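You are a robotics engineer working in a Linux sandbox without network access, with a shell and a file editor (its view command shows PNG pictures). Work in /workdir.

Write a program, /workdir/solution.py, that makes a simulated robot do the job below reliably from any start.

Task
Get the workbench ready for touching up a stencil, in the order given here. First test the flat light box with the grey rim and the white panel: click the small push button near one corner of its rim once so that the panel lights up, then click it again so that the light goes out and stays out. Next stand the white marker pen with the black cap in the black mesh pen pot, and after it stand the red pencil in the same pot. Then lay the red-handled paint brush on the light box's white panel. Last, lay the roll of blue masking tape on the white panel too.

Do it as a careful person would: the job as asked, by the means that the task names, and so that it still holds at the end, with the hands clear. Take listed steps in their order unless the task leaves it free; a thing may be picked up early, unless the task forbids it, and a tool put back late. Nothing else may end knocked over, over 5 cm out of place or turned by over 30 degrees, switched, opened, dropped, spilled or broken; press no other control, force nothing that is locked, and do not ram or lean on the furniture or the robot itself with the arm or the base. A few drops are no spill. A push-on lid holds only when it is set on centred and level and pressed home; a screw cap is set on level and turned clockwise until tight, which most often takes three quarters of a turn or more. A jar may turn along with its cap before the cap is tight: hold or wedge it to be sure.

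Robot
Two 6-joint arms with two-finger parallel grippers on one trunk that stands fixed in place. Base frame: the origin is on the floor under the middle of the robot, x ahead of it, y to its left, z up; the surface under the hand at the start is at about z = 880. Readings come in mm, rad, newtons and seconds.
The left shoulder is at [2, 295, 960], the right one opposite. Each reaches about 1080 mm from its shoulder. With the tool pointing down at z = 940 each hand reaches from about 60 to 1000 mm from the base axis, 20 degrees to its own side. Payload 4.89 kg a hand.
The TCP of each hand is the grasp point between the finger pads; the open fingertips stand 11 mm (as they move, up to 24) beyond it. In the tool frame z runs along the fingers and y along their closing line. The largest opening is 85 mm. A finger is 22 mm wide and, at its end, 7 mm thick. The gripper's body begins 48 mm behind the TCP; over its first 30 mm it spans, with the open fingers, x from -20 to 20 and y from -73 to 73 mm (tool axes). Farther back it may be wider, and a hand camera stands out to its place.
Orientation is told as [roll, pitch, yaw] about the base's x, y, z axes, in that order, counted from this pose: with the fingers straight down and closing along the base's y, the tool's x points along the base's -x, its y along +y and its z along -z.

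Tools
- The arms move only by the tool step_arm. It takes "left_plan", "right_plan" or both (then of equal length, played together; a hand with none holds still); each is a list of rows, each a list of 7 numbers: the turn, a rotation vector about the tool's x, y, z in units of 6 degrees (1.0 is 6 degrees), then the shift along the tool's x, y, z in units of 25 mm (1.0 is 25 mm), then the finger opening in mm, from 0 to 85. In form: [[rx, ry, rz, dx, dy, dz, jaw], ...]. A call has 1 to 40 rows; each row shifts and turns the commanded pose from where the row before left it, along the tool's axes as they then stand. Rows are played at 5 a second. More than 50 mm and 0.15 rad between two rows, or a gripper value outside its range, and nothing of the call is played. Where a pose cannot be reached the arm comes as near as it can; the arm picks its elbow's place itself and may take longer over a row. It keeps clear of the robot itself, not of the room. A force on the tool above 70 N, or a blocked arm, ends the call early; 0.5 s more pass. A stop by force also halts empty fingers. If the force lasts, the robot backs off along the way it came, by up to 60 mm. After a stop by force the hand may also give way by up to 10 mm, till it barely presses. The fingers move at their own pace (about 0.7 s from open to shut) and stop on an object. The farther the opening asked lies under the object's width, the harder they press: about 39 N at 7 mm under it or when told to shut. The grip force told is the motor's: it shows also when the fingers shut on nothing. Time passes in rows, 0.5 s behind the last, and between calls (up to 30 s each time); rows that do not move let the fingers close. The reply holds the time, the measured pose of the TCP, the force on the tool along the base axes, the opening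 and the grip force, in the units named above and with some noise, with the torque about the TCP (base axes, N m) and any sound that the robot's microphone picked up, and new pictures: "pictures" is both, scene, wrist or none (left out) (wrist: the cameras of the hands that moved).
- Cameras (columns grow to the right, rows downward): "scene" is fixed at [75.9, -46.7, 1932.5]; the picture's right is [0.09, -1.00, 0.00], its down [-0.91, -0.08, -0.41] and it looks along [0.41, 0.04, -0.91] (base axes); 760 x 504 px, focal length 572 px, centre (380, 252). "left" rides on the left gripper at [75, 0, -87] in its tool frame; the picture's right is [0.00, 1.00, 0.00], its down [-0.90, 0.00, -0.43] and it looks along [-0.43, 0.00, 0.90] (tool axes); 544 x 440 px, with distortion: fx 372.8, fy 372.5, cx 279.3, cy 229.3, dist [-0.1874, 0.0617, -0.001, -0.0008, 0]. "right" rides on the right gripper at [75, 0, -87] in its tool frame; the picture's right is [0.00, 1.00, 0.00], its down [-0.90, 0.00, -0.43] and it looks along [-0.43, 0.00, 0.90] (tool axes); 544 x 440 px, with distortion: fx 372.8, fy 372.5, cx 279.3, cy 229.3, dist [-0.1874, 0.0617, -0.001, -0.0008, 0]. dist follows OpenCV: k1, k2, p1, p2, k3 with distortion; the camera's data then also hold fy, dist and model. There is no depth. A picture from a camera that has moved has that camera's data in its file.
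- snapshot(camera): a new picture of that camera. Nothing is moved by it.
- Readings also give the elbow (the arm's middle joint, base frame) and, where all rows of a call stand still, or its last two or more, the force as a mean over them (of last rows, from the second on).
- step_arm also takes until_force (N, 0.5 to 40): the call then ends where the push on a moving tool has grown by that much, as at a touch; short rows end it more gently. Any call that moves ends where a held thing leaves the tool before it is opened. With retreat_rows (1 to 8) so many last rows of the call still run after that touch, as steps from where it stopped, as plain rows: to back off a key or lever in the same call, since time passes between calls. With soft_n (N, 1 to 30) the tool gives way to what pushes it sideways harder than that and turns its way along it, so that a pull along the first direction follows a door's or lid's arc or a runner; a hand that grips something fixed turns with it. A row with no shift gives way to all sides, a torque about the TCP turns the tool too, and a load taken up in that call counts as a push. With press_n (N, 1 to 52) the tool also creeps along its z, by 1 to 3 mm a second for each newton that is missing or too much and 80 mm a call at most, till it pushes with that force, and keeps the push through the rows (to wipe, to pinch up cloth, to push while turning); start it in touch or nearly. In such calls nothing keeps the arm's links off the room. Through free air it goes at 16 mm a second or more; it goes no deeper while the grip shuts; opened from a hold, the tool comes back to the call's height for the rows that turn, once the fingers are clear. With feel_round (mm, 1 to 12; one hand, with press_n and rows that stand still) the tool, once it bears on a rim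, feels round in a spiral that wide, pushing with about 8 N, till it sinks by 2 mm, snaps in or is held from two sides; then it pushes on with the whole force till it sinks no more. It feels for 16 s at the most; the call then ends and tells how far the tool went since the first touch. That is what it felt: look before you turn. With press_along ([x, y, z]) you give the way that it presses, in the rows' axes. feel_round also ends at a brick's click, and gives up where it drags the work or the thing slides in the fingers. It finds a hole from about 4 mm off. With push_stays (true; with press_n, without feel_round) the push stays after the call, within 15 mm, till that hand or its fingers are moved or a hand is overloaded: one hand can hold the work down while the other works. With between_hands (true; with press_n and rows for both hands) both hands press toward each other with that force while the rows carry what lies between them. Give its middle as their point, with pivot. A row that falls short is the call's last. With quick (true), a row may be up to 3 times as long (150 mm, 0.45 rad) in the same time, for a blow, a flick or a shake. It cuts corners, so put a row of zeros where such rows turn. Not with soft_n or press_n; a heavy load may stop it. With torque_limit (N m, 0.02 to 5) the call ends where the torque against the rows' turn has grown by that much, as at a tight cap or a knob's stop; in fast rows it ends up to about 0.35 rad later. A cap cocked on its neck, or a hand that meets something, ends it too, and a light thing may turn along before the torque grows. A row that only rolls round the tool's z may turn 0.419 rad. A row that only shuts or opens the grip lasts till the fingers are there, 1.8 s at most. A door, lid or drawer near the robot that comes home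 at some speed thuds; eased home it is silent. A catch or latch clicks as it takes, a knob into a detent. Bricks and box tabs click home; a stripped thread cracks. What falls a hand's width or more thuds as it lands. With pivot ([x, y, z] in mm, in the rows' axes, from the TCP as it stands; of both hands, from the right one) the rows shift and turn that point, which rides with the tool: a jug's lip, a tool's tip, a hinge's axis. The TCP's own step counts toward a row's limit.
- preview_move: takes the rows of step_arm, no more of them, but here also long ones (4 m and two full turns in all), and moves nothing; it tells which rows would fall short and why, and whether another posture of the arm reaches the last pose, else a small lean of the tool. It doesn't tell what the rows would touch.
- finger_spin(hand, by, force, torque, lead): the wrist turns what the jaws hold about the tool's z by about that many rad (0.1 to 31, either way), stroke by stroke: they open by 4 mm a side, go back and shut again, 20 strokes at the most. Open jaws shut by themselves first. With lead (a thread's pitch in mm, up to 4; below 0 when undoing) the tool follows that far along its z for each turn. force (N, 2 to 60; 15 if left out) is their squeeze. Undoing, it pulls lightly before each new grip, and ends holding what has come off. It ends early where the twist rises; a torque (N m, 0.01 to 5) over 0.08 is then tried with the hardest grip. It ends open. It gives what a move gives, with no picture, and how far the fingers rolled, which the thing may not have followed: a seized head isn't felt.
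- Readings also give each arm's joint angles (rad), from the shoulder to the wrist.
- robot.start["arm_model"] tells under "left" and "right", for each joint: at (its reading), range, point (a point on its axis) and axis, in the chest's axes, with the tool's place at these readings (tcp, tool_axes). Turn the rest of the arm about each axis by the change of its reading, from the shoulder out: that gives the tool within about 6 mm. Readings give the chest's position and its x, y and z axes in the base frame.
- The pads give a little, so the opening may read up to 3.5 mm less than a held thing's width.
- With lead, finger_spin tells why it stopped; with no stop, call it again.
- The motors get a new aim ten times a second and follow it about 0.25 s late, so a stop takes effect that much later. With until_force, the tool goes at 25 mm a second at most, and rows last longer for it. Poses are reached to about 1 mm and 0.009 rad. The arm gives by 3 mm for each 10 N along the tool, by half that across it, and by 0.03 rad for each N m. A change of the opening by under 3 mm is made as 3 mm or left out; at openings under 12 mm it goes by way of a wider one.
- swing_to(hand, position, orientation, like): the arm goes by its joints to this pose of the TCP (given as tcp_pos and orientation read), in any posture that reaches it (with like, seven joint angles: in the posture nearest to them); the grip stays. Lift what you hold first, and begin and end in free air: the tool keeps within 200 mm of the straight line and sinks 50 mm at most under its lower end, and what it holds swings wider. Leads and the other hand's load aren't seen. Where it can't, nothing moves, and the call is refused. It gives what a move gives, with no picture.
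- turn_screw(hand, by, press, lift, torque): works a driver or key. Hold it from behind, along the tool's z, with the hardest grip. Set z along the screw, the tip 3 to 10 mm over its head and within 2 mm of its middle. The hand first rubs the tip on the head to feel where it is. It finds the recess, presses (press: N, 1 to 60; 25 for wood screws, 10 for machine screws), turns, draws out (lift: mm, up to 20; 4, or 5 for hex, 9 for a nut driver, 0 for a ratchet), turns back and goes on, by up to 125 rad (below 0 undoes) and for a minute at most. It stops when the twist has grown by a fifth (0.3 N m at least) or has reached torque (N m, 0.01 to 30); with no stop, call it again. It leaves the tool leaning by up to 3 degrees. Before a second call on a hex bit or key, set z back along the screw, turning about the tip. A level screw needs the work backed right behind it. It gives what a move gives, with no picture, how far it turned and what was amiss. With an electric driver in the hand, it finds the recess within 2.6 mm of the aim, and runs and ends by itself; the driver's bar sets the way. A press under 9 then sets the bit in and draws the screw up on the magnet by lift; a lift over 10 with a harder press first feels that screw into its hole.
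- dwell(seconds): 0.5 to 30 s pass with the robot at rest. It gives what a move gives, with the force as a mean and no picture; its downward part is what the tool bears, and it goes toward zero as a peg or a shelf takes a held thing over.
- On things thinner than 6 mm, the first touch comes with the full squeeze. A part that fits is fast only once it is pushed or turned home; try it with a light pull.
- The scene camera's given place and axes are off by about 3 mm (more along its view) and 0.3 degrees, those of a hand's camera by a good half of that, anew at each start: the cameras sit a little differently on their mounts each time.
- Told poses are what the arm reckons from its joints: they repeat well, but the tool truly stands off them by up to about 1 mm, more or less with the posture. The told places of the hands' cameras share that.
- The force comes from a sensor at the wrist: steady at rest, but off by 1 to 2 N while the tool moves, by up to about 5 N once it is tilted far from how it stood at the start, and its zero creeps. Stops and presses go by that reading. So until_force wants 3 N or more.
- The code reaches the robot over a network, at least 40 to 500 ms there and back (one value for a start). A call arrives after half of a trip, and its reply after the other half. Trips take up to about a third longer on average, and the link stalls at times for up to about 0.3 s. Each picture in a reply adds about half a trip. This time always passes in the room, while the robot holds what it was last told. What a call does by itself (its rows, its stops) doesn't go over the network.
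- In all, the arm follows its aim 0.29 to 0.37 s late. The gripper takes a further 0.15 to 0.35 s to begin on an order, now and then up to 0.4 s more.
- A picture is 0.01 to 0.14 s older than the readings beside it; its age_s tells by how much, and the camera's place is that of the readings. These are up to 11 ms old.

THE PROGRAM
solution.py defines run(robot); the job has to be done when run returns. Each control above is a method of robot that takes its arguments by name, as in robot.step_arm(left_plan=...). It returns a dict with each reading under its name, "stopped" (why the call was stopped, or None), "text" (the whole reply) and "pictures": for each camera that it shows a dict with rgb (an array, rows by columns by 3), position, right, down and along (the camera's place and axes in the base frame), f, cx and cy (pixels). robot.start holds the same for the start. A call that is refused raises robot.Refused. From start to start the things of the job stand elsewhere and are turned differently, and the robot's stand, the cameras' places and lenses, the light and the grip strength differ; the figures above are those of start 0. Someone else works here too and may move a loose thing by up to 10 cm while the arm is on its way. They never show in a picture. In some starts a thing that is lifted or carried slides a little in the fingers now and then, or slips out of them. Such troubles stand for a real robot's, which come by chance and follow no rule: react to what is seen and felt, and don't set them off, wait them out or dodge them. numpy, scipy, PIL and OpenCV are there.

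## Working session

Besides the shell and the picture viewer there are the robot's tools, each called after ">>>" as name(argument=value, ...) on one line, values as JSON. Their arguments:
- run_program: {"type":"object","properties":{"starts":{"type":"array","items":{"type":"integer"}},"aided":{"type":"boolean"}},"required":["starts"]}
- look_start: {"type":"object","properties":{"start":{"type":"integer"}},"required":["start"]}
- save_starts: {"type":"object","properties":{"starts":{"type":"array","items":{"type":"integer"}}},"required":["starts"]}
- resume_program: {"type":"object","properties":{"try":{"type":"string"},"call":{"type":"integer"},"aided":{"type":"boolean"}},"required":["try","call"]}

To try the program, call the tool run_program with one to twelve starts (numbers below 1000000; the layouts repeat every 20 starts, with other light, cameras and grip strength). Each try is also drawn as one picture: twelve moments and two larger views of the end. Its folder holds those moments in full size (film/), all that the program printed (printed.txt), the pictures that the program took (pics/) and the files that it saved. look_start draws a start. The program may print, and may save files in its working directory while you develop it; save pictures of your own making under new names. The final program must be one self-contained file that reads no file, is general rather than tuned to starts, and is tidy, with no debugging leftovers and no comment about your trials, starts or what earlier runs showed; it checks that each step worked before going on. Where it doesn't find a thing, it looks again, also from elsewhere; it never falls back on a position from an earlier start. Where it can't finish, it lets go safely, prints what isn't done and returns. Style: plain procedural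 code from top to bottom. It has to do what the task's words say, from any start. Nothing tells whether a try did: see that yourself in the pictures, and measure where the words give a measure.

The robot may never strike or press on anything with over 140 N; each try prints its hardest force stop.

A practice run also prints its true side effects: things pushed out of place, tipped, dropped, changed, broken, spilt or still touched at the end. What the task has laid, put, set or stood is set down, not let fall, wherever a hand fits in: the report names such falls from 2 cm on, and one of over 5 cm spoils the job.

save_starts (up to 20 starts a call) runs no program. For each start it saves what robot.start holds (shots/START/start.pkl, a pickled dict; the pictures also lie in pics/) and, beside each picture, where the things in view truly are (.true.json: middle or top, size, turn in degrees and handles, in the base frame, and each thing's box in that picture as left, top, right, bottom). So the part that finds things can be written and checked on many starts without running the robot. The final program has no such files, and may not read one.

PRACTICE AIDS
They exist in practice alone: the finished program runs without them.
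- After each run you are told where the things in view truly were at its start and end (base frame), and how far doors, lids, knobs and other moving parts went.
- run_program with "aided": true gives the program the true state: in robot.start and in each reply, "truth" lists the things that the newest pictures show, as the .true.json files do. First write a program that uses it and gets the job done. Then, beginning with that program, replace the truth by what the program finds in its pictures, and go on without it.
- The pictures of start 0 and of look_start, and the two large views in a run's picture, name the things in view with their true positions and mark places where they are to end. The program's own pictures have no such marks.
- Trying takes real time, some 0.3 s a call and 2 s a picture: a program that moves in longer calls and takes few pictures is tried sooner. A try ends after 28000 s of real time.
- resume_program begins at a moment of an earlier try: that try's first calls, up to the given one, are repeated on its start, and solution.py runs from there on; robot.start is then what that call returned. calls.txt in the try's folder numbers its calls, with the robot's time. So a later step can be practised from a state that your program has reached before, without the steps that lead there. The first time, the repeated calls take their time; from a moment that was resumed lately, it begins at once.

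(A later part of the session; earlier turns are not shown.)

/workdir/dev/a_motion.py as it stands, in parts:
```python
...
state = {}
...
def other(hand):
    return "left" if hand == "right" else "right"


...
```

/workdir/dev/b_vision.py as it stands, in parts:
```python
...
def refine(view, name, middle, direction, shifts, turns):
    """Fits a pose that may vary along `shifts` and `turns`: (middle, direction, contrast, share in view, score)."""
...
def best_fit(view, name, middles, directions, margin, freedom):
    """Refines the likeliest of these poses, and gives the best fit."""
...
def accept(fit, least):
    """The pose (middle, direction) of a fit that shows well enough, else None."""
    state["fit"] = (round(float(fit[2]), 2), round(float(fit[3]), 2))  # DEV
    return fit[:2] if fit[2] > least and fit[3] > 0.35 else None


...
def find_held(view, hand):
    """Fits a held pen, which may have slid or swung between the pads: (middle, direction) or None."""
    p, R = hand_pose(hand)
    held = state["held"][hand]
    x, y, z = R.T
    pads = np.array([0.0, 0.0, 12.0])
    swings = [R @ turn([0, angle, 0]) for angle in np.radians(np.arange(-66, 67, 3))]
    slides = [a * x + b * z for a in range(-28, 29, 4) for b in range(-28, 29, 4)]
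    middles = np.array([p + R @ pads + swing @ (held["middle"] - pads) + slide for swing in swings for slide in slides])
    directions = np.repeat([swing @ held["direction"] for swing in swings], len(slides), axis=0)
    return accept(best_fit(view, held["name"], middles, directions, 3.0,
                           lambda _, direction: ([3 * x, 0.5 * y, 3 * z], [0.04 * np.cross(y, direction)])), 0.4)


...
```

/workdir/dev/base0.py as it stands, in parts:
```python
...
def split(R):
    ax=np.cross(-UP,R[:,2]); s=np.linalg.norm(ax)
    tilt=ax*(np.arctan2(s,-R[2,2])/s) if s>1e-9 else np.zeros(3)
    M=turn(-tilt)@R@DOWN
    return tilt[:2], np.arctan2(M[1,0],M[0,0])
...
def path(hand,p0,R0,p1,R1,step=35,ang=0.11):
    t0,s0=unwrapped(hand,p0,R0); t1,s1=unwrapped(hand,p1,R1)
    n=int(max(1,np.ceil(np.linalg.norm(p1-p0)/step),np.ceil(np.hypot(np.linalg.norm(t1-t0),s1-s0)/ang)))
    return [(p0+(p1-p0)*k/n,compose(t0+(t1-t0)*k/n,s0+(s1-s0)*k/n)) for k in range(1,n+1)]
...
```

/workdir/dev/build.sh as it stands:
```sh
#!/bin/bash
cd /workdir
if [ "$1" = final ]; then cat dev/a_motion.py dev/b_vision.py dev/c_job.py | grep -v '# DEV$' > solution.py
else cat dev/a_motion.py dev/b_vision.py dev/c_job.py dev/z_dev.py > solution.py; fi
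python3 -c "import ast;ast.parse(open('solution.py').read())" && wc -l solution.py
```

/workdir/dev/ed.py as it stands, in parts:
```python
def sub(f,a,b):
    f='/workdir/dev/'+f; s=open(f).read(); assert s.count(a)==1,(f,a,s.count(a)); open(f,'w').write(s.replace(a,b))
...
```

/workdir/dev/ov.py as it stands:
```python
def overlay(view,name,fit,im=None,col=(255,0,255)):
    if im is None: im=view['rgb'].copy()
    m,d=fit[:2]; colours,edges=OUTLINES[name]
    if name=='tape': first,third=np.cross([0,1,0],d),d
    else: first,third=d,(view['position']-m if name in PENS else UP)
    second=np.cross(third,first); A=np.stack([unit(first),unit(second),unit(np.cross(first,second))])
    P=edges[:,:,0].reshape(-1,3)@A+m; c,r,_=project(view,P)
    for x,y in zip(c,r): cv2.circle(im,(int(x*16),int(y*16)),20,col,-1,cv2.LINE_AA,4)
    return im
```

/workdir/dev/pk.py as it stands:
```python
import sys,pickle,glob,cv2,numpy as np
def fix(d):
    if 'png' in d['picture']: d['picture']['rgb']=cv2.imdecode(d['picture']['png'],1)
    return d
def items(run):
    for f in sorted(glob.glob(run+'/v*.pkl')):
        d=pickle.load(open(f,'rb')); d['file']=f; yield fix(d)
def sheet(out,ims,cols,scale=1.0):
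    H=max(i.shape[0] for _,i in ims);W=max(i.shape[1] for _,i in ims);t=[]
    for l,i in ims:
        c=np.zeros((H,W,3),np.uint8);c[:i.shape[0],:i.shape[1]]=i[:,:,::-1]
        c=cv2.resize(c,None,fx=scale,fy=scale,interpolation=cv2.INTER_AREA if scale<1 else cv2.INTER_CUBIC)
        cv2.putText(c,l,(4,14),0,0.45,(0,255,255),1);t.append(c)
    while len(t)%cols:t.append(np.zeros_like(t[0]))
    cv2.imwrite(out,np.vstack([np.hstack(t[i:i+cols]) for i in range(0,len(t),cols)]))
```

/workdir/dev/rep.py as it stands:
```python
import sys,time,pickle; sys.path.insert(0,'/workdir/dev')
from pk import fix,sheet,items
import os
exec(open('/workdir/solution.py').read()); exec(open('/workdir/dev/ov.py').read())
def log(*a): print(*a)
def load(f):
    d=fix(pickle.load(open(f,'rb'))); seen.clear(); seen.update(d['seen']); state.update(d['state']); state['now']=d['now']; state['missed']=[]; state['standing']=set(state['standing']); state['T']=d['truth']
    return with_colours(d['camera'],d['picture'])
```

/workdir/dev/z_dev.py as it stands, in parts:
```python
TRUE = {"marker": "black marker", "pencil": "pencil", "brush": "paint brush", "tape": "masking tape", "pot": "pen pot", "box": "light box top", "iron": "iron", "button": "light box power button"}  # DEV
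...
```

View /tmp/o.png

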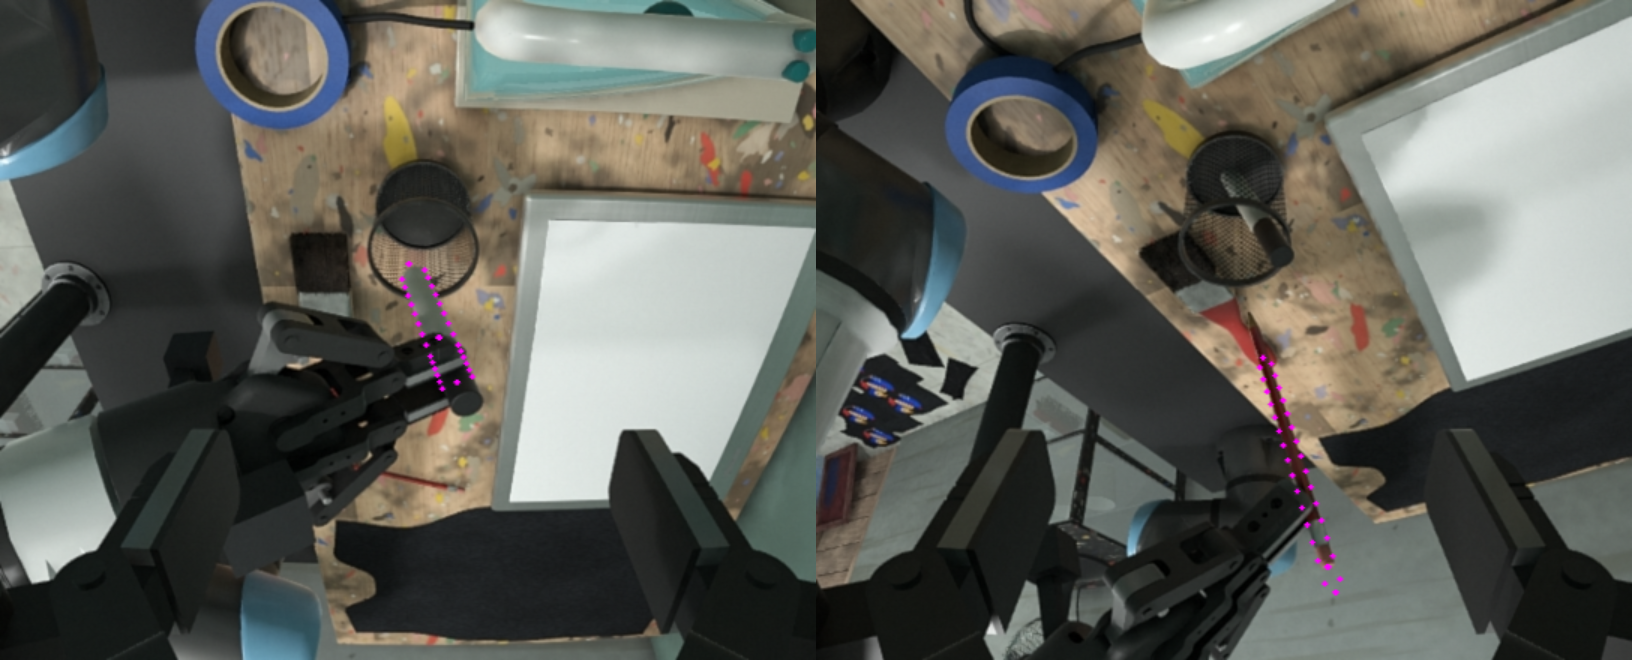

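```bash
cd /workdir && cat dev/ed.py && cat > /tmp/e.py <<'E'
import sys; sys.path.insert(0,'/workdir/dev')
from ed import *
sub(B,'''    return accept(best_fit(view, held["name"], middles, directions, 3.0,
                           lambda _, direction: ([3 * x, 0.5 * y, 3 * z], [0.04 * np.cross(y, direction)])), 0.4)
''','''
    def freedom(_, direction, spread=3.0):
        return [spread * x, 0.5 * y, spread * z], [0.013 * spread * np.cross(y, direction)]

    fit = best_fit(view, held["name"], middles, directions, 3.0, freedom)
    as_taken = p + R @ held["middle"], R @ held["direction"]
    kept = refine(view, held["name"], *as_taken, *freedom(*as_taken, 1.5))
    state["fits"].append(kept)  # DEV
    return kept[4] > fit[4] - 0.04 and accept(kept, 0.5) or accept(fit, 0.4)
''')
E
python3 /tmp/e.py && dev/build.sh && cat > dev/t4.py <<'E'
import glob
exec(open('/workdir/dev/rep.py').read())
for run in sorted(sum([glob.glob('/workdir/runs/%s_*'%r) for r in sys.argv[1].split(',')],[])):
    L=open(run+'/log.txt').read().split('\n'); n=None
    for l in L:
        if l.startswith('PIC'): n=int(l.split()[1]); cam=l.split()[2]
        if ' held (' in l and 'see' in l:
            v=load(run+'/v%03d.pkl'%n); hand=other(cam); name=state['held'][hand]['name']
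            fit=find_held(v,hand); t=state['T'].get(TRUE[name])
            f=state['fits']; b=max(f[:4],key=lambda x:x[4])
            err=lambda x:(x[0]-np.array(t['centre'])-(4*x[1] if name=='marker' else 0)).round(0) if t else None
            print(run[-11:],n,name,'best',err(b),round(float(b[4]),3),'kept',err(f[4]),round(float(f[4][4]),3),round(float(f[4][2]),2),'->',fit and err(fit))
E
python3 dev/t4.py 012,009
```

```text
def sub(f,a,b):
    f='/workdir/dev/'+f; s=open(f).read(); assert s.count(a)==1,(f,a,s.count(a)); open(f,'w').write(s.replace(a,b))
def func(f,name,new):
    import re
    f='/workdir/dev/'+f; s=open(f).read(); a=s.index('def %s('%name); m=re.search(r'\n\n\n(?=\S)',s[a:]); b=a+m.start()+1 if m else len(s)
    open(f,'w').write(s[:a]+new.strip('\n')+'\n'+s[b:] if new.strip() else s[:a]+s[b+2:])
A,B,C='a_motion.py','b_vision.py','c_job.py'
1300 solution.py
009_start11 9 marker best [-3.  1.  0.] 0.286 kept [-1. -1.  4.] 0.248 0.69 -> [-1. -1.  4.]
009_start11 16 pencil best [ 1. -0.  1.] 0.471 kept [-0. -1.  1.] 0.47 0.97 -> [-0. -1.  1.]
009_start11 17 pencil best [ 2. -1.  1.] 0.39 kept [ 3. -1. -1.] 0.388 1.0 -> [ 3. -1. -1.]
009_start12 9 marker best [-2. -0. -7.] 0.314 kept [-2.  2. -1.] 0.269 0.79 -> [-2. -0. -7.]
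009_start12 11 marker best [ -3.  -2. -14.] 0.3 kept [-3. -0. -9.] 0.283 0.89 -> [-3. -0. -9.]
009_start12 13 marker best [-2. -0. -6.] 0.263 kept [ -1.  -4. -10.] 0.259 0.76 -> [ -1.  -4. -10.]
009_start12 15 marker best [-3.  1. -4.] 0.314 kept [-3.  1. -4.] 0.313 0.89 -> [-3.  1. -4.]
009_start12 17 marker best [-2. -1. -8.] 0.227 kept [-2. -1. -8.] 0.229 0.8 -> [-2. -1. -8.]
009_start12 28 pencil best [ 0. -1. -3.] 0.42 kept [ 1. -2. -3.] 0.421 1.0 -> [ 1. -2. -3.]
/009_start2 9 marker best [-3.  0. -2.] 0.191 kept [-3. -0. -2.] 0.191 0.62 -> [-3. -0. -2.]
/009_start2 16 pencil best [-2. -1.  0.] 0.44 kept [-2. -2. -0.] 0.44 1.0 -> [-2. -2. -0.]
/009_start2 17 pencil best [-3. -2. -3.] 0.402 kept [-3. -1. -2.] 0.399 0.99 -> [-3. -1. -2.]
/009_start4 9 marker best [-3.  2. -3.] 0.293 kept [-3.  2. -3.] 0.294 0.84 -> [-3.  2. -3.]
/009_start6 9 marker best [0. 2. 1.] 0.281 kept [-0.  2.  1.] 0.282 0.82 -> [-0.  2.  1.]
/009_start6 16 pencil best [-0.  2. -0.] 0.466 kept [ 0.  2. -0.] 0.466 0.93 -> [ 0.  2. -0.]
/009_start6 17 pencil best [-0.  1. -4.] 0.409 kept [-0.  1. -0.] 0.385 1.0 -> [-0.  1. -0.]
/009_start9 9 marker best [ -6.   0. -20.] 0.163 kept [-1.  1.  1.] 0.15 0.84 -> [-1.  1.  1.]
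/009_start9 11 marker best [-2.  0. -2.] 0.185 kept [ -4.  -3. -17.] 0.166 0.84 -> [ -4.  -3. -17.]
/009_start9 13 marker best [ -5.  -3. -23.] 0.182 kept [ -6.  -2. -21.] 0.128 0.66 -> [ -5.  -3. -23.]
/009_start9 14 marker best [-1.  4.  4.] 0.109 kept [  1.  -4. -14.] 0.076 0.51 -> [  1.  -4. -14.]
/009_start9 15 marker best [ -1. -12. -22.] 0.138 kept [-1.  2. -0.] 0.127 0.8 -> [-1.  2. -0.]
/009_start9 16 marker best [ -2.  -7. -13.] 0.124 kept [ -1. -12. -25.] 0.121 0.73 -> [ -1. -12. -25.]
/009_start9 25 pencil best [-0.  0.  3.] 0.413 kept [-1.  0.  3.] 0.413 0.93 -> [-1.  0.  3.]
/009_start9 26 pencil best [-3. -2. -1.] 0.394 kept [-2. -2. -0.] 0.394 0.92 -> [-2. -2. -0.]
/009_start9 27 pencil best [-3. -2. -2.] 0.43 kept [-2. -1.  0.] 0.431 0.96 -> [-2. -1.  0.]
012_start12 9 marker best [-2.  2. -2.] 0.31 kept [-2.  2. -3.] 0.31 0.88 -> [-2.  2. -3.]
012_start12 16 pencil best [ 1. -1. -3.] 0.451 kept [ 1. -1. -3.] 0.451 1.0 -> [ 1. -1. -3.]
012_start14 9 marker best [-1.  2.  1.] 0.29 kept [-1.  2.  0.] 0.29 0.83 -> [-1.  2.  0.]
012_start14 16 pencil best [-1. -1.  1.] 0.326 kept [-1. -1.  1.] 0.327 0.72 -> [-1. -1.  1.]
012_start15 9 marker best [ -0.  -1. -13.] 0.178 kept [2. 3. 4.] 0.2 0.94 -> [2. 3. 4.]
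012_start15 16 pencil best [ 6. -3. 24.] 0.34 kept [ 2. -1.  0.] 0.338 0.71 -> [ 2. -1.  0.]
012_start16 9 marker best [0. 1. 3.] 0.294 kept [0. 2. 4.] 0.297 0.79 -> [0. 2. 4.]
012_start16 16 pencil best [ 0. -2.  1.] 0.492 kept [ 1. -3.  0.] 0.493 0.93 -> [ 1. -3.  0.]
012_start17 11 marker best [  0.  -0. -11.] 0.306 kept [-0.  3. -2.] 0.323 0.93 -> [-0.  3. -2.]
012_start17 18 pencil best [ 1. -2. -2.] 0.534 kept [ 1. -1. -1.] 0.531 0.92 -> [ 1. -1. -1.]
012_start19 9 marker best [-2. -1. -6.] 0.219 kept [-2.  1. -3.] 0.195 0.62 -> [-2.  1. -3.]
012_start19 18 pencil best [-1. -1. -3.] 0.495 kept [-1. -1. -3.] 0.495 0.93 -> [-1. -1. -3.]
/012_start2 9 marker best [-2.  1.  0.] 0.19 kept [-2.  1.  0.] 0.19 0.62 -> [-2.  1.  0.]
/012_start2 19 pencil best [-2. -1. -0.] 0.499 kept [-3.  0.  1.] 0.499 1.0 -> [-3.  0.  1.]
/012_start2 20 pencil best [-1. -4. -0.] 0.522 kept [-1. -4. -1.] 0.522 1.0 -> [-1. -4. -1.]
/012_start4 9 marker best [-2.  2. -4.] 0.306 kept [-2.  2. -4.] 0.307 0.87 -> [-2.  2. -4.]
/012_start4 16 pencil best [-1.  1. -1.] 0.491 kept [-0.  0. -1.] 0.491 0.93 -> [-0.  0. -1.]
```

>>> run_program(starts=[20,21,23,25,26,27,28,29,30,31,33,38], aided=true)

```text
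start 20: the program ran to its end; ended at 255 s after 108 calls; force stops 0; side effects: none; picture: runs/013_start20/film.png
truly, at the start (base frame, mm): light box power button middle [770.0, 55.0, 902.0], slid to -0.0 (shut 0.0, open 2.0); black marker middle [398.0, 5.0, 888.0], turned 90.0 degrees; pen pot middle [408.0, 91.0, 929.0], turned 87.0 degrees; pencil middle [306.0, -275.0, 884.0], turned 6.0 degrees; paint brush middle [273.0, -28.0, 888.0], turned -105.0 degrees; light box top top [621.0, -110.0, 902.0], turned 90.0 degrees; masking tape middle [277.0, 201.0, 903.0], turned 77.0 degrees; iron heat dial middle [540.0, 235.0, 967.0], turned to 0.0 degrees (shut 0.0, open 270.0); iron middle [555.0, 235.0, 964.0], turned 180.0 degrees; funnel middle [725.0, 210.0, 1492.0], turned -90.0 degrees; iron cord middle [569.0, 293.0, 901.0]; ceramic iron rest middle [555.0, 235.0, 884.0], turned 90.0 degrees; mixing cup middle [345.0, 450.0, 928.0], turned 90.0 degrees; marker cap middle [448.0, 5.0, 888.0], turned 90.0 degrees; heat gun switch middle [609.0, 444.0, 932.0], slid to -0.0 (shut 0.0, open 12.0)
truly, at the end (base frame, mm): light box power button middle [770.0, 55.0, 902.0], slid to -0.0 (shut 0.0, open 2.0); black marker middle [423.0, 94.0, 945.0], turned 9.0 degrees; pen pot middle [408.0, 91.0, 929.0], turned 87.0 degrees; pencil middle [424.0, 79.0, 957.0], turned 3.0 degrees; paint brush middle [573.0, -150.0, 910.0], turned -91.0 degrees; light box top top [621.0, -110.0, 902.0], turned 90.0 degrees; masking tape middle [667.0, -10.0, 914.0], turned 74.0 degrees; iron heat dial middle [541.0, 236.0, 967.0], turned to 0.0 degrees (shut 0.0, open 270.0); mixing cup middle [345.0, 450.0, 928.0], turned 90.0 degrees; iron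 cord middle [556.0, 281.0, 906.0]; iron middle [556.0, 236.0, 964.0], turned 179.0 degrees; marker cap middle [440.0, 95.0, 993.0], turned 9.0 degrees; heat gun middle [606.0, 506.0, 911.0], turned 90.0 degrees; ceramic iron rest middle [555.0, 235.0, 884.0], turned 90.0 degrees; stirring stick middle [270.0, 450.0, 882.0], turned 90.0 degrees; spare black shirt panel middle [529.0, -535.0, 880.0], its own corners [[793.0, -736.0, 880.0], [798.0, -338.0, 880.0], [264.0, -363.0, 880.0], [264.0, -700.0, 880.0]], 100% lying open
truly, parts that move: light box power button slides from 0 (shut) to 2 (open) mm: -0 at the start, -0 to 2 on the way, -0 at the end; iron heat dial turns from 0 (shut) to 270 (open) degrees: 0 at the start, 0 to 0 on the way, 0 at the end; heat gun switch slides from 0 (shut) to 12 (open) mm: -0 at the start, -0 to -0 on the way, -0 at the end
All steps are done.

start 21: the program ran to its end; ended at 292 s after 108 calls; force stops 0; side effects: none; picture: runs/013_start21/film.png
truly, at the start (base frame, mm): light box power button middle [820.0, -45.0, 902.0], slid to -0.0 (shut 0.0, open 2.0); black marker middle [448.0, -95.0, 888.0], turned 90.0 degrees; pen pot middle [430.0, 10.0, 929.0], turned 90.0 degrees; pencil middle [461.0, -283.0, 884.0], turned 111.0 degrees; paint brush middle [340.0, -150.0, 888.0], turned 90.0 degrees; light box top top [671.0, -210.0, 902.0], turned 90.0 degrees; masking tape middle [324.0, 108.0, 906.0], turned 73.0 degrees; iron heat dial middle [590.0, 136.0, 967.0], turned to 0.0 degrees (shut 0.0, open 270.0); iron middle [605.0, 136.0, 964.0], turned 180.0 degrees; mixing cup middle [395.0, 350.0, 928.0], turned 90.0 degrees; marker cap middle [498.0, -95.0, 888.0], turned 90.0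 degrees; ceramic iron rest middle [605.0, 135.0, 884.0], turned 90.0 degrees; funnel middle [775.0, 110.0, 1492.0], turned -90.0 degrees; iron cord middle [620.0, 196.0, 901.0]
truly, at the end (base frame, mm): light box power button middle [820.0, -45.0, 902.0], slid to -0.0 (shut 0.0, open 2.0); black marker middle [446.0, 14.0, 946.0], turned 27.0 degrees; pen pot middle [430.0, 10.0, 929.0], turned 90.0 degrees; pencil middle [448.0, -15.0, 968.0], turned 147.0 degrees; paint brush middle [625.0, -255.0, 910.0], turned 91.0 degrees; light box top top [671.0, -210.0, 902.0], turned 90.0 degrees; masking tape middle [719.0, -112.0, 914.0], turned 44.0 degrees; mixing cup middle [395.0, 350.0, 928.0], turned 90.0 degrees; stirring stick middle [320.0, 350.0, 882.0], turned 90.0 degrees; kitchen scale tare button middle [339.0, 475.0, 899.0], slid to -0.0 (shut 0.0, open 2.0); heat gun middle [656.0, 407.0, 911.0], turned 90.0 degrees; kitchen scale middle [425.0, 530.0, 889.0], turned -90.0 degrees; heat gun switch middle [658.0, 344.0, 932.0], slid to -0.0 (shut 0.0, open 12.0); iron heat dial middle [585.0, 135.0, 967.0], turned to 0.0 degrees (shut 0.0, open 270.0); iron cord middle [601.0, 182.0, 914.0]; iron middle [600.0, 136.0, 964.0], turned 180.0 degrees
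truly, parts that move: light box power button slides from 0 (shut) to 2 (open) mm: -0 at the start, -0 to 1.5 on the way, -0 at the end; iron heat dial turns from 0 (shut) to 270 (open) degrees: 0 at the start, 0 to 0 on the way, 0 at the end; kitchen scale tare button slides from 0 (shut) to 2 (open) mm: -0 at the start, -0 to -0 on the way, -0 at the end; heat gun switch slides from 0 (shut) to 12 (open) mm: -0 at the start, -0 to -0 on the way, -0 at the end
All steps are done.

start 23: the program ran to its end; ended at 259 s after 108 calls; force stops 0; side effects: none; picture: runs/013_start23/film.png
truly, at the start (base frame, mm): light box power button middle [820.0, 105.0, 902.0], slid to -0.0 (shut 0.0, open 2.0); black marker middle [448.0, 55.0, 888.0], turned 90.0 degrees; pen pot middle [348.0, 144.0, 929.0], turned -98.0 degrees; pencil middle [420.0, -180.0, 884.0], turned 90.0 degrees; paint brush middle [347.0, -91.0, 888.0], turned -81.0 degrees; light box top top [671.0, -60.0, 902.0], turned 90.0 degrees; masking tape middle [324.0, 258.0, 906.0], turned 73.0 degrees; iron heat dial middle [590.0, 285.0, 967.0], turned to 0.0 degrees (shut 0.0, open 270.0); funnel middle [775.0, 260.0, 1492.0], turned -90.0 degrees; iron middle [605.0, 285.0, 964.0], turned 180.0 degrees; marker cap middle [498.0, 55.0, 888.0], turned 90.0 degrees
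truly, at the end (base frame, mm): light box power button middle [820.0, 105.0, 902.0], slid to -0.0 (shut 0.0, open 2.0); black marker middle [363.0, 151.0, 945.0], turned 20.0 degrees; pen pot middle [348.0, 144.0, 929.0], turned -98.0 degrees; pencil middle [364.0, 138.0, 955.0], turned -173.0 degrees; paint brush middle [626.0, -102.0, 910.0], turned -91.0 degrees; light box top top [671.0, -60.0, 902.0], turned 90.0 degrees; masking tape middle [720.0, 39.0, 914.0], turned 90.0 degrees; marker cap middle [379.0, 156.0, 993.0], turned 20.0 degrees; iron heat dial middle [591.0, 285.0, 967.0], turned to 0.0 degrees (shut 0.0, open 270.0); mixing cup middle [395.0, 500.0, 928.0], turned 90.0 degrees; iron middle [606.0, 286.0, 964.0], turned 180.0 degrees; iron cord middle [624.0, 344.0, 901.0]; stirring stick middle [320.0, 500.0, 882.0], turned 90.0 degrees; ceramic iron rest middle [605.0, 285.0, 884.0], turned 90.0 degrees; spare black shirt panel middle [579.0, -485.0, 880.0], its own corners [[843.0, -686.0, 880.0], [848.0, -288.0, 880.0], [314.0, -313.0, 880.0], [314.0, -650.0, 880.0]], 100% lying open; heat gun middle [656.0, 556.0, 911.0], turned 90.0 degrees
truly, parts that move: light box power button slides from 0 (shut) to 2 (open) mm: -0 at the start, -0 to 1.3 on the way, -0 at the end; iron heat dial turns from 0 (shut) to 270 (open) degrees: 0 at the start, 0 to 0 on the way, 0 at the end; heat gun switch slides from 0 (shut) to 12 (open) mm: -0 at the start, -0 to -0 on the way, -0 at the end; kitchen scale tare button slides from 0 (shut) to 2 (open) mm: -0 at the start, -0 to -0 on the way, -0 at the end
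All steps are done.

start 25: the program ran to its end; ended at 266 s after 108 calls; force stops 0; side effects: none; picture: runs/013_start25/film.png
truly, at the start (base frame, mm): light box power button middle [720.0, 105.0, 902.0], slid to -0.0 (shut 0.0, open 2.0); black marker middle [348.0, 55.0, 888.0], turned 90.0 degrees; pen pot middle [304.0, 128.0, 929.0], turned -165.0 degrees; pencil middle [307.0, -61.0, 884.0], turned 105.0 degrees; paint brush middle [218.0, -75.0, 888.0], turned -83.0 degrees; light box top top [571.0, -60.0, 902.0], turned 90.0 degrees; masking tape middle [223.0, 263.0, 906.0], turned 72.0 degrees; iron heat dial middle [490.0, 285.0, 967.0], turned to 0.0 degrees (shut 0.0, open 270.0); iron middle [505.0, 285.0, 964.0], turned 180.0 degrees; iron cord middle [521.0, 347.0, 901.0]; iron plug middle [788.0, 260.0, 1060.0], turned -90.0 degrees; ceramic iron rest middle [505.0, 285.0, 884.0], turned 90.0 degrees; heat gun switch middle [559.0, 494.0, 932.0], slid to -0.0 (shut 0.0, open 12.0); heat gun middle [556.0, 556.0, 911.0], turned 90.0 degrees; marker cap middle [398.0, 55.0, 888.0], turned 90.0 degrees; mixing cup middle [295.0, 500.0, 928.0], turned 90.0 degrees
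truly, at the end (base frame, mm): light box power button middle [720.0, 105.0, 902.0], slid to -0.0 (shut 0.0, open 2.0); black marker middle [320.0, 124.0, 945.0], turned 10.0 degrees; pen pot middle [304.0, 128.0, 929.0], turned -165.0 degrees; pencil middle [320.0, 136.0, 955.0], turned 177.0 degrees; paint brush middle [523.0, -103.0, 910.0], turned -90.0 degrees; light box top top [571.0, -60.0, 902.0], turned 90.0 degrees; masking tape middle [618.0, 40.0, 914.0], turned 75.0 degrees; iron heat dial middle [491.0, 285.0, 967.0], turned to 0.0 degrees (shut 0.0, open 270.0); iron middle [505.0, 285.0, 964.0], turned 180.0 degrees; iron cord middle [511.0, 343.0, 902.0]; ceramic iron rest middle [505.0, 285.0, 884.0], turned 90.0 degrees; marker cap middle [336.0, 123.0, 993.0], turned 10.0 degrees; mixing cup middle [295.0, 500.0, 928.0], turned 90.0 degrees; spare black shirt panel middle [479.0, -485.0, 880.0], its own corners [[743.0, -686.0, 880.0], [748.0, -288.0, 880.0], [214.0, -313.0, 880.0], [214.0, -650.0, 880.0]], 100% lying open; heat gun middle [556.0, 556.0, 911.0], turned 90.0 degrees; stirring stick middle [220.0, 500.0, 882.0], turned 90.0 degrees
truly, parts that move: light box power button slides from 0 (shut) to 2 (open) mm: -0 at the start, -0 to 1.4 on the way, -0 at the end; iron heat dial turns from 0 (shut) to 270 (open) degrees: 0 at the start, 0 to 0 on the way, 0 at the end; heat gun switch slides from 0 (shut) to 12 (open) mm: -0 at the start, -0 to -0 on the way, -0 at the end
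All steps are done.

start 26: the program ran to its end; ended at 269 s after 118 calls; force stops 0; side effects: none; picture: runs/013_start26/film.png
truly, at the start (base frame, mm): light box power button middle [770.0, 55.0, 902.0], slid to -0.0 (shut 0.0, open 2.0); black marker middle [398.0, 5.0, 888.0], turned 90.0 degrees; pen pot middle [380.0, 110.0, 929.0], turned 90.0 degrees; pencil middle [391.0, -158.0, 884.0], turned -75.0 degrees; paint brush middle [280.0, -137.0, 888.0], turned -91.0 degrees; light box top top [621.0, -110.0, 902.0], turned 90.0 degrees; masking tape middle [274.0, 208.0, 906.0], turned 73.0 degrees; iron heat dial middle [540.0, 235.0, 967.0], turned to 0.0 degrees (shut 0.0, open 270.0); funnel middle [725.0, 210.0, 1492.0], turned -90.0 degrees; kitchen timer middle [725.0, 350.0, 1447.0], turned -90.0 degrees; iron middle [555.0, 235.0, 964.0], turned 180.0 degrees; dial middle [725.0, 350.0, 1478.0], turned to 0.0 degrees (shut 0.0, open 355.0); iron cord middle [570.0, 295.0, 901.0]; ceramic iron rest middle [555.0, 235.0, 884.0], turned 90.0 degrees; measuring jug middle [725.0, 20.0, 1502.0], turned -90.0 degrees; marker cap middle [448.0, 5.0, 888.0], turned 90.0 degrees
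truly, at the end (base frame, mm): light box power button middle [770.0, 55.0, 902.0], slid to -0.0 (shut 0.0, open 2.0); black marker middle [395.0, 117.0, 945.0], turned 30.0 degrees; pen pot middle [380.0, 110.0, 929.0], turned 90.0 degrees; pencil middle [371.0, 122.0, 955.0], turned -56.0 degrees; paint brush middle [570.0, -150.0, 910.0], turned -90.0 degrees; light box top top [621.0, -110.0, 902.0], turned 90.0 degrees; masking tape middle [668.0, -11.0, 914.0], turned 74.0 degrees; iron heat dial middle [539.0, 236.0, 967.0], turned to 0.0 degrees (shut 0.0, open 270.0); mixing cup middle [345.0, 450.0, 928.0], turned 90.0 degrees; marker cap middle [411.0, 120.0, 993.0], turned 30.0 degrees; iron middle [554.0, 236.0, 964.0], turned 180.0 degrees; iron cord middle [569.0, 287.0, 908.0]; heat gun middle [606.0, 506.0, 911.0], turned 90.0 degrees; ceramic iron rest middle [555.0, 235.0, 884.0], turned 90.0 degrees; stirring stick middle [270.0, 450.0, 882.0], turned 90.0 degrees; spare black shirt panel middle [529.0, -535.0, 880.0], its own corners [[793.0, -736.0, 880.0], [798.0, -338.0, 880.0], [264.0, -363.0, 880.0], [264.0, -700.0, 880.0]], 100% lying open
truly, parts that move: light box power button slides from 0 (shut) to 2 (open) mm: -0 at the start, -0 to 1.6 on the way, -0 at the end; iron heat dial turns from 0 (shut) to 270 (open) degrees: 0 at the start, 0 to 0 on the way, 0 at the end; dial turns from 0 (shut) to 355 (open) degrees: 0 at the start, 0 to 0 on the way, 0 at the end; heat gun switch slides from 0 (shut) to 12 (open) mm: -0 at the start, -0 to -0 on the way, -0 at the end; kitchen scale tare button slides from 0 (shut) to 2 (open) mm: -0 at the start, -0 to -0 on the way, -0 at the end
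All steps are done.

start 27: the program ran to its end; ended at 253 s after 107 calls; force stops 0; side effects: none; picture: runs/013_start27/film.png
truly, at the start (base frame, mm): light box power button middle [820.0, -45.0, 902.0], slid to -0.0 (shut 0.0, open 2.0); black marker middle [448.0, -95.0, 888.0], turned 90.0 degrees; pen pot middle [430.0, -25.0, 929.0], turned -97.0 degrees; pencil middle [382.0, -367.0, 884.0], turned 5.0 degrees; paint brush middle [303.0, -92.0, 888.0], turned 83.0 degrees; light box top top [671.0, -210.0, 902.0], turned 90.0 degrees; masking tape middle [324.0, 108.0, 906.0], turned 73.0 degrees; iron heat dial middle [590.0, 135.0, 967.0], turned to 0.0 degrees (shut 0.0, open 270.0); iron middle [605.0, 135.0, 964.0], turned 180.0 degrees; mixing cup middle [395.0, 350.0, 928.0], turned 90.0 degrees; marker cap middle [498.0, -95.0, 888.0], turned 90.0 degrees; ceramic iron rest middle [605.0, 135.0, 884.0], turned 90.0 degrees; iron cord middle [620.0, 195.0, 901.0]; funnel middle [775.0, 110.0, 1492.0], turned -90.0 degrees
truly, at the end (base frame, mm): light box power button middle [820.0, -45.0, 902.0], slid to -0.0 (shut 0.0, open 2.0); black marker middle [444.0, -18.0, 945.0], turned 29.0 degrees; pen pot middle [430.0, -25.0, 929.0], turned -97.0 degrees; pencil middle [450.0, -29.0, 958.0], turned 28.0 degrees; paint brush middle [623.0, -255.0, 910.0], turned 91.0 degrees; light box top top [671.0, -210.0, 902.0], turned 90.0 degrees; masking tape middle [719.0, -113.0, 914.0], turned 45.0 degrees; mixing cup middle [395.0, 350.0, 928.0], turned 90.0 degrees; stirring stick middle [320.0, 350.0, 882.0], turned 90.0 degrees; heat gun middle [656.0, 406.0, 911.0], turned 90.0 degrees; kitchen scale middle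 [425.0, 530.0, 889.0], turned -90.0 degrees; heat gun switch middle [659.0, 344.0, 932.0], slid to -0.0 (shut 0.0, open 12.0); iron heat dial middle [590.0, 136.0, 967.0], turned to 0.0 degrees (shut 0.0, open 270.0); iron cord middle [622.0, 187.0, 908.0]; iron middle [605.0, 136.0, 964.0], turned 179.0 degrees; steel plate for the heat gun middle [652.0, 420.0, 881.0], turned 90.0 degrees
truly, parts that move: light box power button slides from 0 (shut) to 2 (open) mm: -0 at the start, -0 to 2 on the way, -0 at the end; iron heat dial turns from 0 (shut) to 270 (open) degrees: 0 at the start, 0 to 0 on the way, 0 at the end; heat gun switch slides from 0 (shut) to 12 (open) mm: -0 at the start, -0 to -0 on the way, -0 at the end
All steps are done.

start 28: the program ran to its end; ended at 264 s after 108 calls; force stops 0; side effects: none; picture: runs/013_start28/film.png
truly, at the start (base frame, mm): light box power button middle [720.0, 5.0, 902.0], slid to -0.0 (shut 0.0, open 2.0); black marker middle [348.0, -45.0, 888.0], turned 90.0 degrees; pen pot middle [330.0, 60.0, 929.0], turned 90.0 degrees; pencil middle [191.0, -178.0, 884.0], turned -87.0 degrees; paint brush middle [271.0, -196.0, 888.0], turned -85.0 degrees; light box top top [571.0, -160.0, 902.0], turned 90.0 degrees; masking tape middle [224.0, 158.0, 906.0], turned 73.0 degrees; iron heat dial middle [490.0, 185.0, 967.0], turned to 0.0 degrees (shut 0.0, open 270.0); iron middle [505.0, 185.0, 964.0], turned 180.0 degrees; ceramic iron rest middle [505.0, 185.0, 884.0], turned 90.0 degrees; iron cord middle [520.0, 245.0, 901.0]; marker cap middle [398.0, -45.0, 888.0], turned 90.0 degrees; funnel middle [675.0, 160.0, 1492.0], turned -90.0 degrees; iron plug middle [788.0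, 160.0, 1060.0], turned -90.0 degrees; kitchen timer middle [675.0, 300.0, 1447.0], turned -90.0 degrees; light box middle [580.0, -160.0, 891.0], turned 90.0 degrees
truly, at the end (base frame, mm): light box power button middle [720.0, 5.0, 902.0], slid to -0.0 (shut 0.0, open 2.0); black marker middle [343.0, 69.0, 945.0], turned 31.0 degrees; pen pot middle [330.0, 61.0, 929.0], turned 90.0 degrees; pencil middle [347.0, 58.0, 955.0], turned -163.0 degrees; paint brush middle [523.0, -200.0, 910.0], turned -89.0 degrees; light box top top [571.0, -160.0, 902.0], turned 90.0 degrees; masking tape middle [618.0, -61.0, 914.0], turned 74.0 degrees; iron heat dial middle [491.0, 186.0, 967.0], turned to 0.0 degrees (shut 0.0, open 270.0); mixing cup middle [295.0, 400.0, 928.0], turned 90.0 degrees; heat gun middle [556.0, 456.0, 911.0], turned 90.0 degrees; iron cord middle [505.0, 229.0, 909.0]; iron middle [506.0, 186.0, 964.0], turned 179.0 degrees; ceramic iron rest middle [505.0, 185.0, 884.0], turned 90.0 degrees; marker cap middle [360.0, 73.0, 992.0], turned 31.0 degrees; steel plate for the heat gun middle [552.0, 470.0, 881.0], turned 90.0 degrees; stirring stick middle [220.0, 400.0, 882.0], turned 90.0 degrees
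truly, parts that move: light box power button slides from 0 (shut) to 2 (open) mm: -0 at the start, -0 to 2 on the way, -0 at the end; iron heat dial turns from 0 (shut) to 270 (open) degrees: 0 at the start, 0 to 0 on the way, 0 at the end; heat gun switch slides from 0 (shut) to 12 (open) mm: -0 at the start, -0 to -0 on the way, -0 at the end; kitchen scale tare button slides from 0 (shut) to 2 (open) mm: -0 at the start, -0 to -0 on the way, -0 at the end
All steps are done.

start 29: the program ran to its end; ended at 262 s after 110 calls; force stops 0; side effects: none; picture: runs/013_start29/film.png
truly, at the start (base frame, mm): light box power button middle [720.0, 105.0, 902.0], slid to -0.0 (shut 0.0, open 2.0); black marker middle [348.0, 55.0, 888.0], turned 90.0 degrees; pen pot middle [271.0, 138.0, 929.0], turned 90.0 degrees; pencil middle [370.0, -89.0, 884.0], turned 98.0 degrees; paint brush middle [229.0, -49.0, 888.0], turned -83.0 degrees; light box top top [571.0, -60.0, 902.0], turned 90.0 degrees; masking tape middle [223.0, 263.0, 906.0], turned 72.0 degrees; iron heat dial middle [490.0, 285.0, 967.0], turned to 0.0 degrees (shut 0.0, open 270.0); tub of green ink middle [675.0, -270.0, 1471.0], turned -90.0 degrees; iron middle [505.0, 285.0, 964.0], turned 180.0 degrees; light box middle [580.0, -60.0, 891.0], turned 90.0 degrees; ceramic iron rest middle [505.0, 285.0, 884.0], turned 90.0 degrees; iron cord middle [521.0, 347.0, 901.0]; marker cap middle [398.0, 55.0, 888.0], turned 90.0 degrees; iron plug middle [788.0, 260.0, 1060.0], turned -90.0 degrees
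truly, at the end (base frame, mm): light box power button middle [720.0, 105.0, 902.0], slid to -0.0 (shut 0.0, open 2.0); black marker middle [288.0, 138.0, 945.0], turned 2.0 degrees; pen pot middle [271.0, 138.0, 929.0], turned 90.0 degrees; pencil middle [278.0, 124.0, 955.0], turned 138.0 degrees; paint brush middle [523.0, -103.0, 910.0], turned -91.0 degrees; light box top top [571.0, -60.0, 902.0], turned 90.0 degrees; masking tape middle [619.0, 41.0, 914.0], turned 60.0 degrees; iron heat dial middle [493.0, 286.0, 967.0], turned to 0.0 degrees (shut 0.0, open 270.0); iron middle [508.0, 286.0, 964.0], turned 179.0 degrees; iron cord middle [518.0, 344.0, 901.0]; ceramic iron rest middle [505.0, 285.0, 884.0], turned 90.0 degrees; marker cap middle [304.0, 138.0, 993.0], turned 2.0 degrees; mixing cup middle [295.0, 500.0, 928.0], turned 90.0 degrees; spare black shirt panel middle [479.0, -485.0, 880.0], its own corners [[743.0, -686.0, 880.0], [748.0, -288.0, 880.0], [214.0, -313.0, 880.0], [214.0, -650.0, 880.0]], 100% lying open; heat gun middle [556.0, 556.0, 911.0], turned 90.0 degrees; stirring stick middle [220.0, 500.0, 882.0], turned 90.0 degrees
truly, parts that move: light box power button slides from 0 (shut) to 2 (open) mm: -0 at the start, -0 to 1.1 on the way, -0 at the end; iron heat dial turns from 0 (shut) to 270 (open) degrees: 0 at the start, 0 to 0 on the way, 0 at the end; heat gun switch slides from 0 (shut) to 12 (open) mm: -0 at the start, -0 to -0 on the way, -0 at the end
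All steps are done.

start 30: the program ran to its end; ended at 280 s after 107 calls; force stops 0; side effects: none; picture: runs/013_start30/film.png
truly, at the start (base frame, mm): light box power button middle [720.0, 5.0, 902.0], slid to -0.0 (shut 0.0, open 2.0); black marker middle [348.0, -45.0, 888.0], turned 90.0 degrees; pen pot middle [233.0, 38.0, 929.0], turned -94.0 degrees; pencil middle [363.0, -240.0, 884.0], turned -104.0 degrees; paint brush middle [226.0, -193.0, 888.0], turned 82.0 degrees; light box top top [571.0, -160.0, 902.0], turned 90.0 degrees; masking tape middle [224.0, 158.0, 906.0], turned 73.0 degrees; iron heat dial middle [490.0, 185.0, 967.0], turned to 0.0 degrees (shut 0.0, open 270.0); iron middle [505.0, 186.0, 964.0], turned 180.0 degrees; ceramic iron rest middle [505.0, 185.0, 884.0], turned 90.0 degrees; iron cord middle [520.0, 246.0, 901.0]; funnel middle [675.0, 160.0, 1492.0], turned -90.0 degrees; iron plug middle [788.0, 160.0, 1060.0], turned -90.0 degrees; marker cap middle [398.0, -45.0, 888.0], turned 90.0 degrees; heat gun switch middle [558.0, 394.0, 932.0], slid to -0.0 (shut 0.0, open 12.0); light box middle [580.0, -160.0, 891.0], turned 90.0 degrees
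truly, at the end (base frame, mm): light box power button middle [720.0, 5.0, 902.0], slid to -0.0 (shut 0.0, open 2.0); black marker middle [249.0, 40.0, 945.0], turned 12.0 degrees; pen pot middle [233.0, 38.0, 929.0], turned -94.0 degrees; pencil middle [248.0, 28.0, 956.0], turned -177.0 degrees; paint brush middle [527.0, -206.0, 910.0], turned 91.0 degrees; light box top top [571.0, -160.0, 902.0], turned 90.0 degrees; masking tape middle [620.0, -63.0, 914.0], turned 48.0 degrees; iron heat dial middle [490.0, 186.0, 967.0], turned to 0.0 degrees (shut 0.0, open 270.0); mixing cup middle [295.0, 400.0, 928.0], turned 90.0 degrees; heat gun middle [556.0, 457.0, 911.0], turned 90.0 degrees; iron cord middle [518.0, 235.0, 907.0]; iron middle [505.0, 186.0, 964.0], turned 180.0 degrees; ceramic iron rest middle [505.0, 185.0, 884.0], turned 90.0 degrees; steel plate for the heat gun middle [552.0, 470.0, 881.0], turned 90.0 degrees; stirring stick middle [220.0, 400.0, 882.0], turned 90.0 degrees; light box middle [580.0, -160.0, 891.0], turned 90.0 degrees
truly, parts that move: light box power button slides from 0 (shut) to 2 (open) mm: -0 at the start, -0 to 1 on the way, -0 at the end; iron heat dial turns from 0 (shut) to 270 (open) degrees: 0 at the start, 0 to 0 on the way, 0 at the end; heat gun switch slides from 0 (shut) to 12 (open) mm: -0 at the start, -0 to -0 on the way, -0 at the end; kitchen scale tare button slides from 0 (shut) to 2 (open) mm: -0 at the start, -0 to -0 on the way, -0 at the end
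All steps are done.

start 31: the program ran to its end; ended at 289 s after 120 calls; force stops 0; side effects: none; picture: runs/013_start31/film.png
truly, at the start (base frame, mm): light box power button middle [820.0, 105.0, 902.0], slid to -0.0 (shut 0.0, open 2.0); black marker middle [448.0, 55.0, 888.0], turned 90.0 degrees; pen pot middle [430.0, 160.0, 929.0], turned 90.0 degrees; pencil middle [422.0, -52.0, 884.0], turned -75.0 degrees; paint brush middle [316.0, 2.0, 888.0], turned -102.0 degrees; light box top top [671.0, -60.0, 902.0], turned 90.0 degrees; masking tape middle [327.0, 251.0, 903.0], turned 77.0 degrees; iron heat dial middle [590.0, 285.0, 967.0], turned to 0.0 degrees (shut 0.0, open 270.0); iron middle [605.0, 285.0, 964.0], turned 180.0 degrees; iron cord middle [619.0, 343.0, 901.0]; ceramic iron rest middle [605.0, 285.0, 884.0], turned 90.0 degrees; mixing cup middle [395.0, 500.0, 928.0], turned 90.0 degrees; marker cap middle [498.0, 55.0, 888.0], turned 90.0 degrees; heat gun switch middle [659.0, 494.0, 932.0], slid to -0.0 (shut 0.0, open 12.0); light box middle [680.0, -60.0, 891.0], turned 90.0 degrees; heat gun middle [656.0, 556.0, 911.0], turned 90.0 degrees
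truly, at the end (base frame, mm): light box power button middle [820.0, 105.0, 902.0], slid to -0.0 (shut 0.0, open 2.0); black marker middle [444.0, 158.0, 945.0], turned 14.0 degrees; pen pot middle [430.0, 160.0, 929.0], turned 90.0 degrees; pencil middle [435.0, 182.0, 958.0], turned -52.0 degrees; paint brush middle [622.0, -103.0, 910.0], turned -90.0 degrees; light box top top [671.0, -60.0, 902.0], turned 90.0 degrees; masking tape middle [719.0, 39.0, 914.0], turned 74.0 degrees; marker cap middle [463.0, 160.0, 991.0], turned 14.0 degrees; iron heat dial middle [591.0, 286.0, 967.0], turned to 0.0 degrees (shut 0.0, open 270.0); iron middle [606.0, 286.0, 964.0], turned 179.0 degrees; iron cord middle [619.0, 335.0, 906.0]; stirring stick middle [320.0, 500.0, 882.0], turned 90.0 degrees; ceramic iron rest middle [605.0, 285.0, 884.0], turned 90.0 degrees; spare black shirt panel middle [579.0, -485.0, 880.0], its own corners [[843.0, -686.0, 880.0], [848.0, -288.0, 880.0], [314.0, -313.0, 880.0], [314.0, -650.0, 880.0]], 100% lying open; heat gun middle [656.0, 556.0, 911.0], turned 90.0 degrees; kitchen scale tare button middle [339.0, 625.0, 899.0], slid to -0.0 (shut 0.0, open 2.0)
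truly, parts that move: light box power button slides from 0 (shut) to 2 (open) mm: -0 at the start, -0 to 0.8 on the way, -0 at the end; iron heat dial turns from 0 (shut) to 270 (open) degrees: 0 at the start, 0 to 0 on the way, 0 at the end; heat gun switch slides from 0 (shut) to 12 (open) mm: -0 at the start, -0 to -0 on the way, -0 at the end; kitchen scale tare button slides from 0 (shut) to 2 (open) mm: -0 at the start, -0 to -0 on the way, -0 at the end
All steps are done.

start 33: the program ran to its end; ended at 308 s after 134 calls; force stops 0; side effects: none; picture: runs/013_start33/film.png
truly, at the start (base frame, mm): light box power button middle [820.0, 5.0, 902.0], slid to -0.0 (shut 0.0, open 2.0); black marker middle [448.0, -45.0, 888.0], turned 90.0 degrees; pen pot middle [430.0, 60.0, 929.0], turned 90.0 degrees; pencil middle [398.0, -351.0, 884.0], turned -176.0 degrees; paint brush middle [340.0, -100.0, 888.0], turned 90.0 degrees; light box top top [671.0, -160.0, 902.0], turned 90.0 degrees; masking tape middle [324.0, 158.0, 906.0], turned 73.0 degrees; light box middle [680.0, -160.0, 891.0], turned 90.0 degrees; tub of green ink middle [775.0, -370.0, 1471.0], turned -90.0 degrees; marker cap middle [498.0, -45.0, 888.0], turned 90.0 degrees; iron heat dial middle [590.0, 185.0, 967.0], turned to 0.0 degrees (shut 0.0, open 270.0); lid middle [775.0, -370.0, 1511.0], turned -90.0 degrees; spare black shirt panel middle [579.0, -585.0, 880.0], its own corners [[843.0, -786.0, 880.0], [848.0, -388.0, 880.0], [314.0, -413.0, 880.0], [314.0, -750.0, 880.0]], 100% lying open; iron middle [605.0, 185.0, 964.0], turned 180.0 degrees
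truly, at the end (base frame, mm): light box power button middle [820.0, 5.0, 902.0], slid to -0.0 (shut 0.0, open 2.0); black marker middle [446.0, 60.0, 945.0], turned 9.0 degrees; pen pot middle [430.0, 60.0, 929.0], turned 90.0 degrees; pencil middle [445.0, 71.0, 956.0], turned 179.0 degrees; paint brush middle [621.0, -205.0, 910.0], turned 90.0 degrees; light box top top [671.0, -160.0, 902.0], turned 90.0 degrees; masking tape middle [718.0, -62.0, 914.0], turned 74.0 degrees; mixing cup middle [395.0, 400.0, 928.0], turned 90.0 degrees; stirring stick middle [320.0, 400.0, 882.0], turned 90.0 degrees; iron heat dial middle [591.0, 186.0, 967.0], turned to 0.0 degrees (shut 0.0, open 270.0); kitchen scale tare button middle [339.0, 525.0, 899.0], slid to -0.0 (shut 0.0, open 2.0); heat gun middle [656.0, 456.0, 911.0], turned 90.0 degrees; heat gun switch middle [659.0, 394.0, 932.0], slid to -0.0 (shut 0.0, open 12.0); iron middle [606.0, 186.0, 964.0], turned 179.0 degrees; iron cord middle [620.0, 236.0, 907.0]; marker cap middle [463.0, 58.0, 993.0], turned 9.0 degrees
truly, parts that move: light box power button slides from 0 (shut) to 2 (open) mm: -0 at the start, -0 to 2 on the way, -0 at the end; iron heat dial turns from 0 (shut) to 270 (open) degrees: 0 at the start, 0 to 0 on the way, 0 at the end; heat gun switch slides from 0 (shut) to 12 (open) mm: -0 at the start, -0 to -0 on the way, -0 at the end; kitchen scale tare button slides from 0 (shut) to 2 (open) mm: -0 at the start, -0 to -0 on the way, -0 at the end
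All steps are done.

start 38: the program ran to its end; ended at 395 s after 161 calls; force stops 0; side effects: none; picture: runs/013_start38/film.png
truly, at the start (base frame, mm): light box power button middle [720.0, 55.0, 902.0], slid to -0.0 (shut 0.0, open 2.0); black marker middle [348.0, 5.0, 888.0], turned 90.0 degrees; pen pot middle [291.0, 72.0, 929.0], turned -87.0 degrees; pencil middle [358.0, -144.0, 884.0], turned 89.0 degrees; paint brush middle [233.0, -220.0, 888.0], turned -89.0 degrees; light box top top [571.0, -110.0, 902.0], turned 90.0 degrees; masking tape middle [224.0, 208.0, 906.0], turned 73.0 degrees; light box middle [580.0, -110.0, 891.0], turned 90.0 degrees; iron heat dial middle [490.0, 235.0, 967.0], turned to 0.0 degrees (shut 0.0, open 270.0); funnel middle [675.0, 210.0, 1492.0], turned -90.0 degrees; iron middle [505.0, 235.0, 964.0], turned 180.0 degrees; measuring jug middle [675.0, 20.0, 1502.0], turned -90.0 degrees; marker cap middle [398.0, 5.0, 888.0], turned 90.0 degrees; ceramic iron rest middle [505.0, 235.0, 884.0], turned 90.0 degrees; iron cord middle [520.0, 295.0, 901.0]
truly, at the end (base frame, mm): light box power button middle [720.0, 55.0, 902.0], slid to -0.0 (shut 0.0, open 2.0); pen pot middle [291.0, 72.0, 929.0], turned -86.0 degrees; pencil middle [308.0, 75.0, 956.0], turned 161.0 degrees; paint brush middle [523.0, -152.0, 910.0], turned -90.0 degrees; light box top top [571.0, -110.0, 902.0], turned 90.0 degrees; masking tape middle [621.0, -12.0, 914.0], turned 60.0 degrees; iron heat dial middle [491.0, 235.0, 967.0], turned to 0.0 degrees (shut 0.0, open 270.0); iron cord middle [513.0, 287.0, 904.0]; iron middle [505.0, 235.0, 964.0], turned 180.0 degrees; heat gun switch middle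 [559.0, 444.0, 932.0], slid to -0.0 (shut 0.0, open 12.0); mixing cup middle [295.0, 450.0, 928.0], turned 90.0 degrees; heat gun middle [556.0, 506.0, 911.0], turned 90.0 degrees; ceramic iron rest middle [505.0, 235.0, 884.0], turned 90.0 degrees; spare black shirt panel middle [479.0, -535.0, 880.0], its own corners [[743.0, -736.0, 880.0], [748.0, -338.0, 880.0], [214.0, -363.0, 880.0], [214.0, -700.0, 880.0]], 100% lying open; steel plate for the heat gun middle [552.0, 520.0, 881.0], turned 90.0 degrees; marker cap middle [288.0, 68.0, 996.0], turned 7.0 degrees
truly, parts that move: light box power button slides from 0 (shut) to 2 (open) mm: -0 at the start, -0 to 1.4 on the way, -0 at the end; iron heat dial turns from 0 (shut) to 270 (open) degrees: 0 at the start, 0 to 0 on the way, 0 at the end; heat gun switch slides from 0 (shut) to 12 (open) mm: -0 at the start, -0 to -0 on the way, -0 at the end
All steps are done.
```

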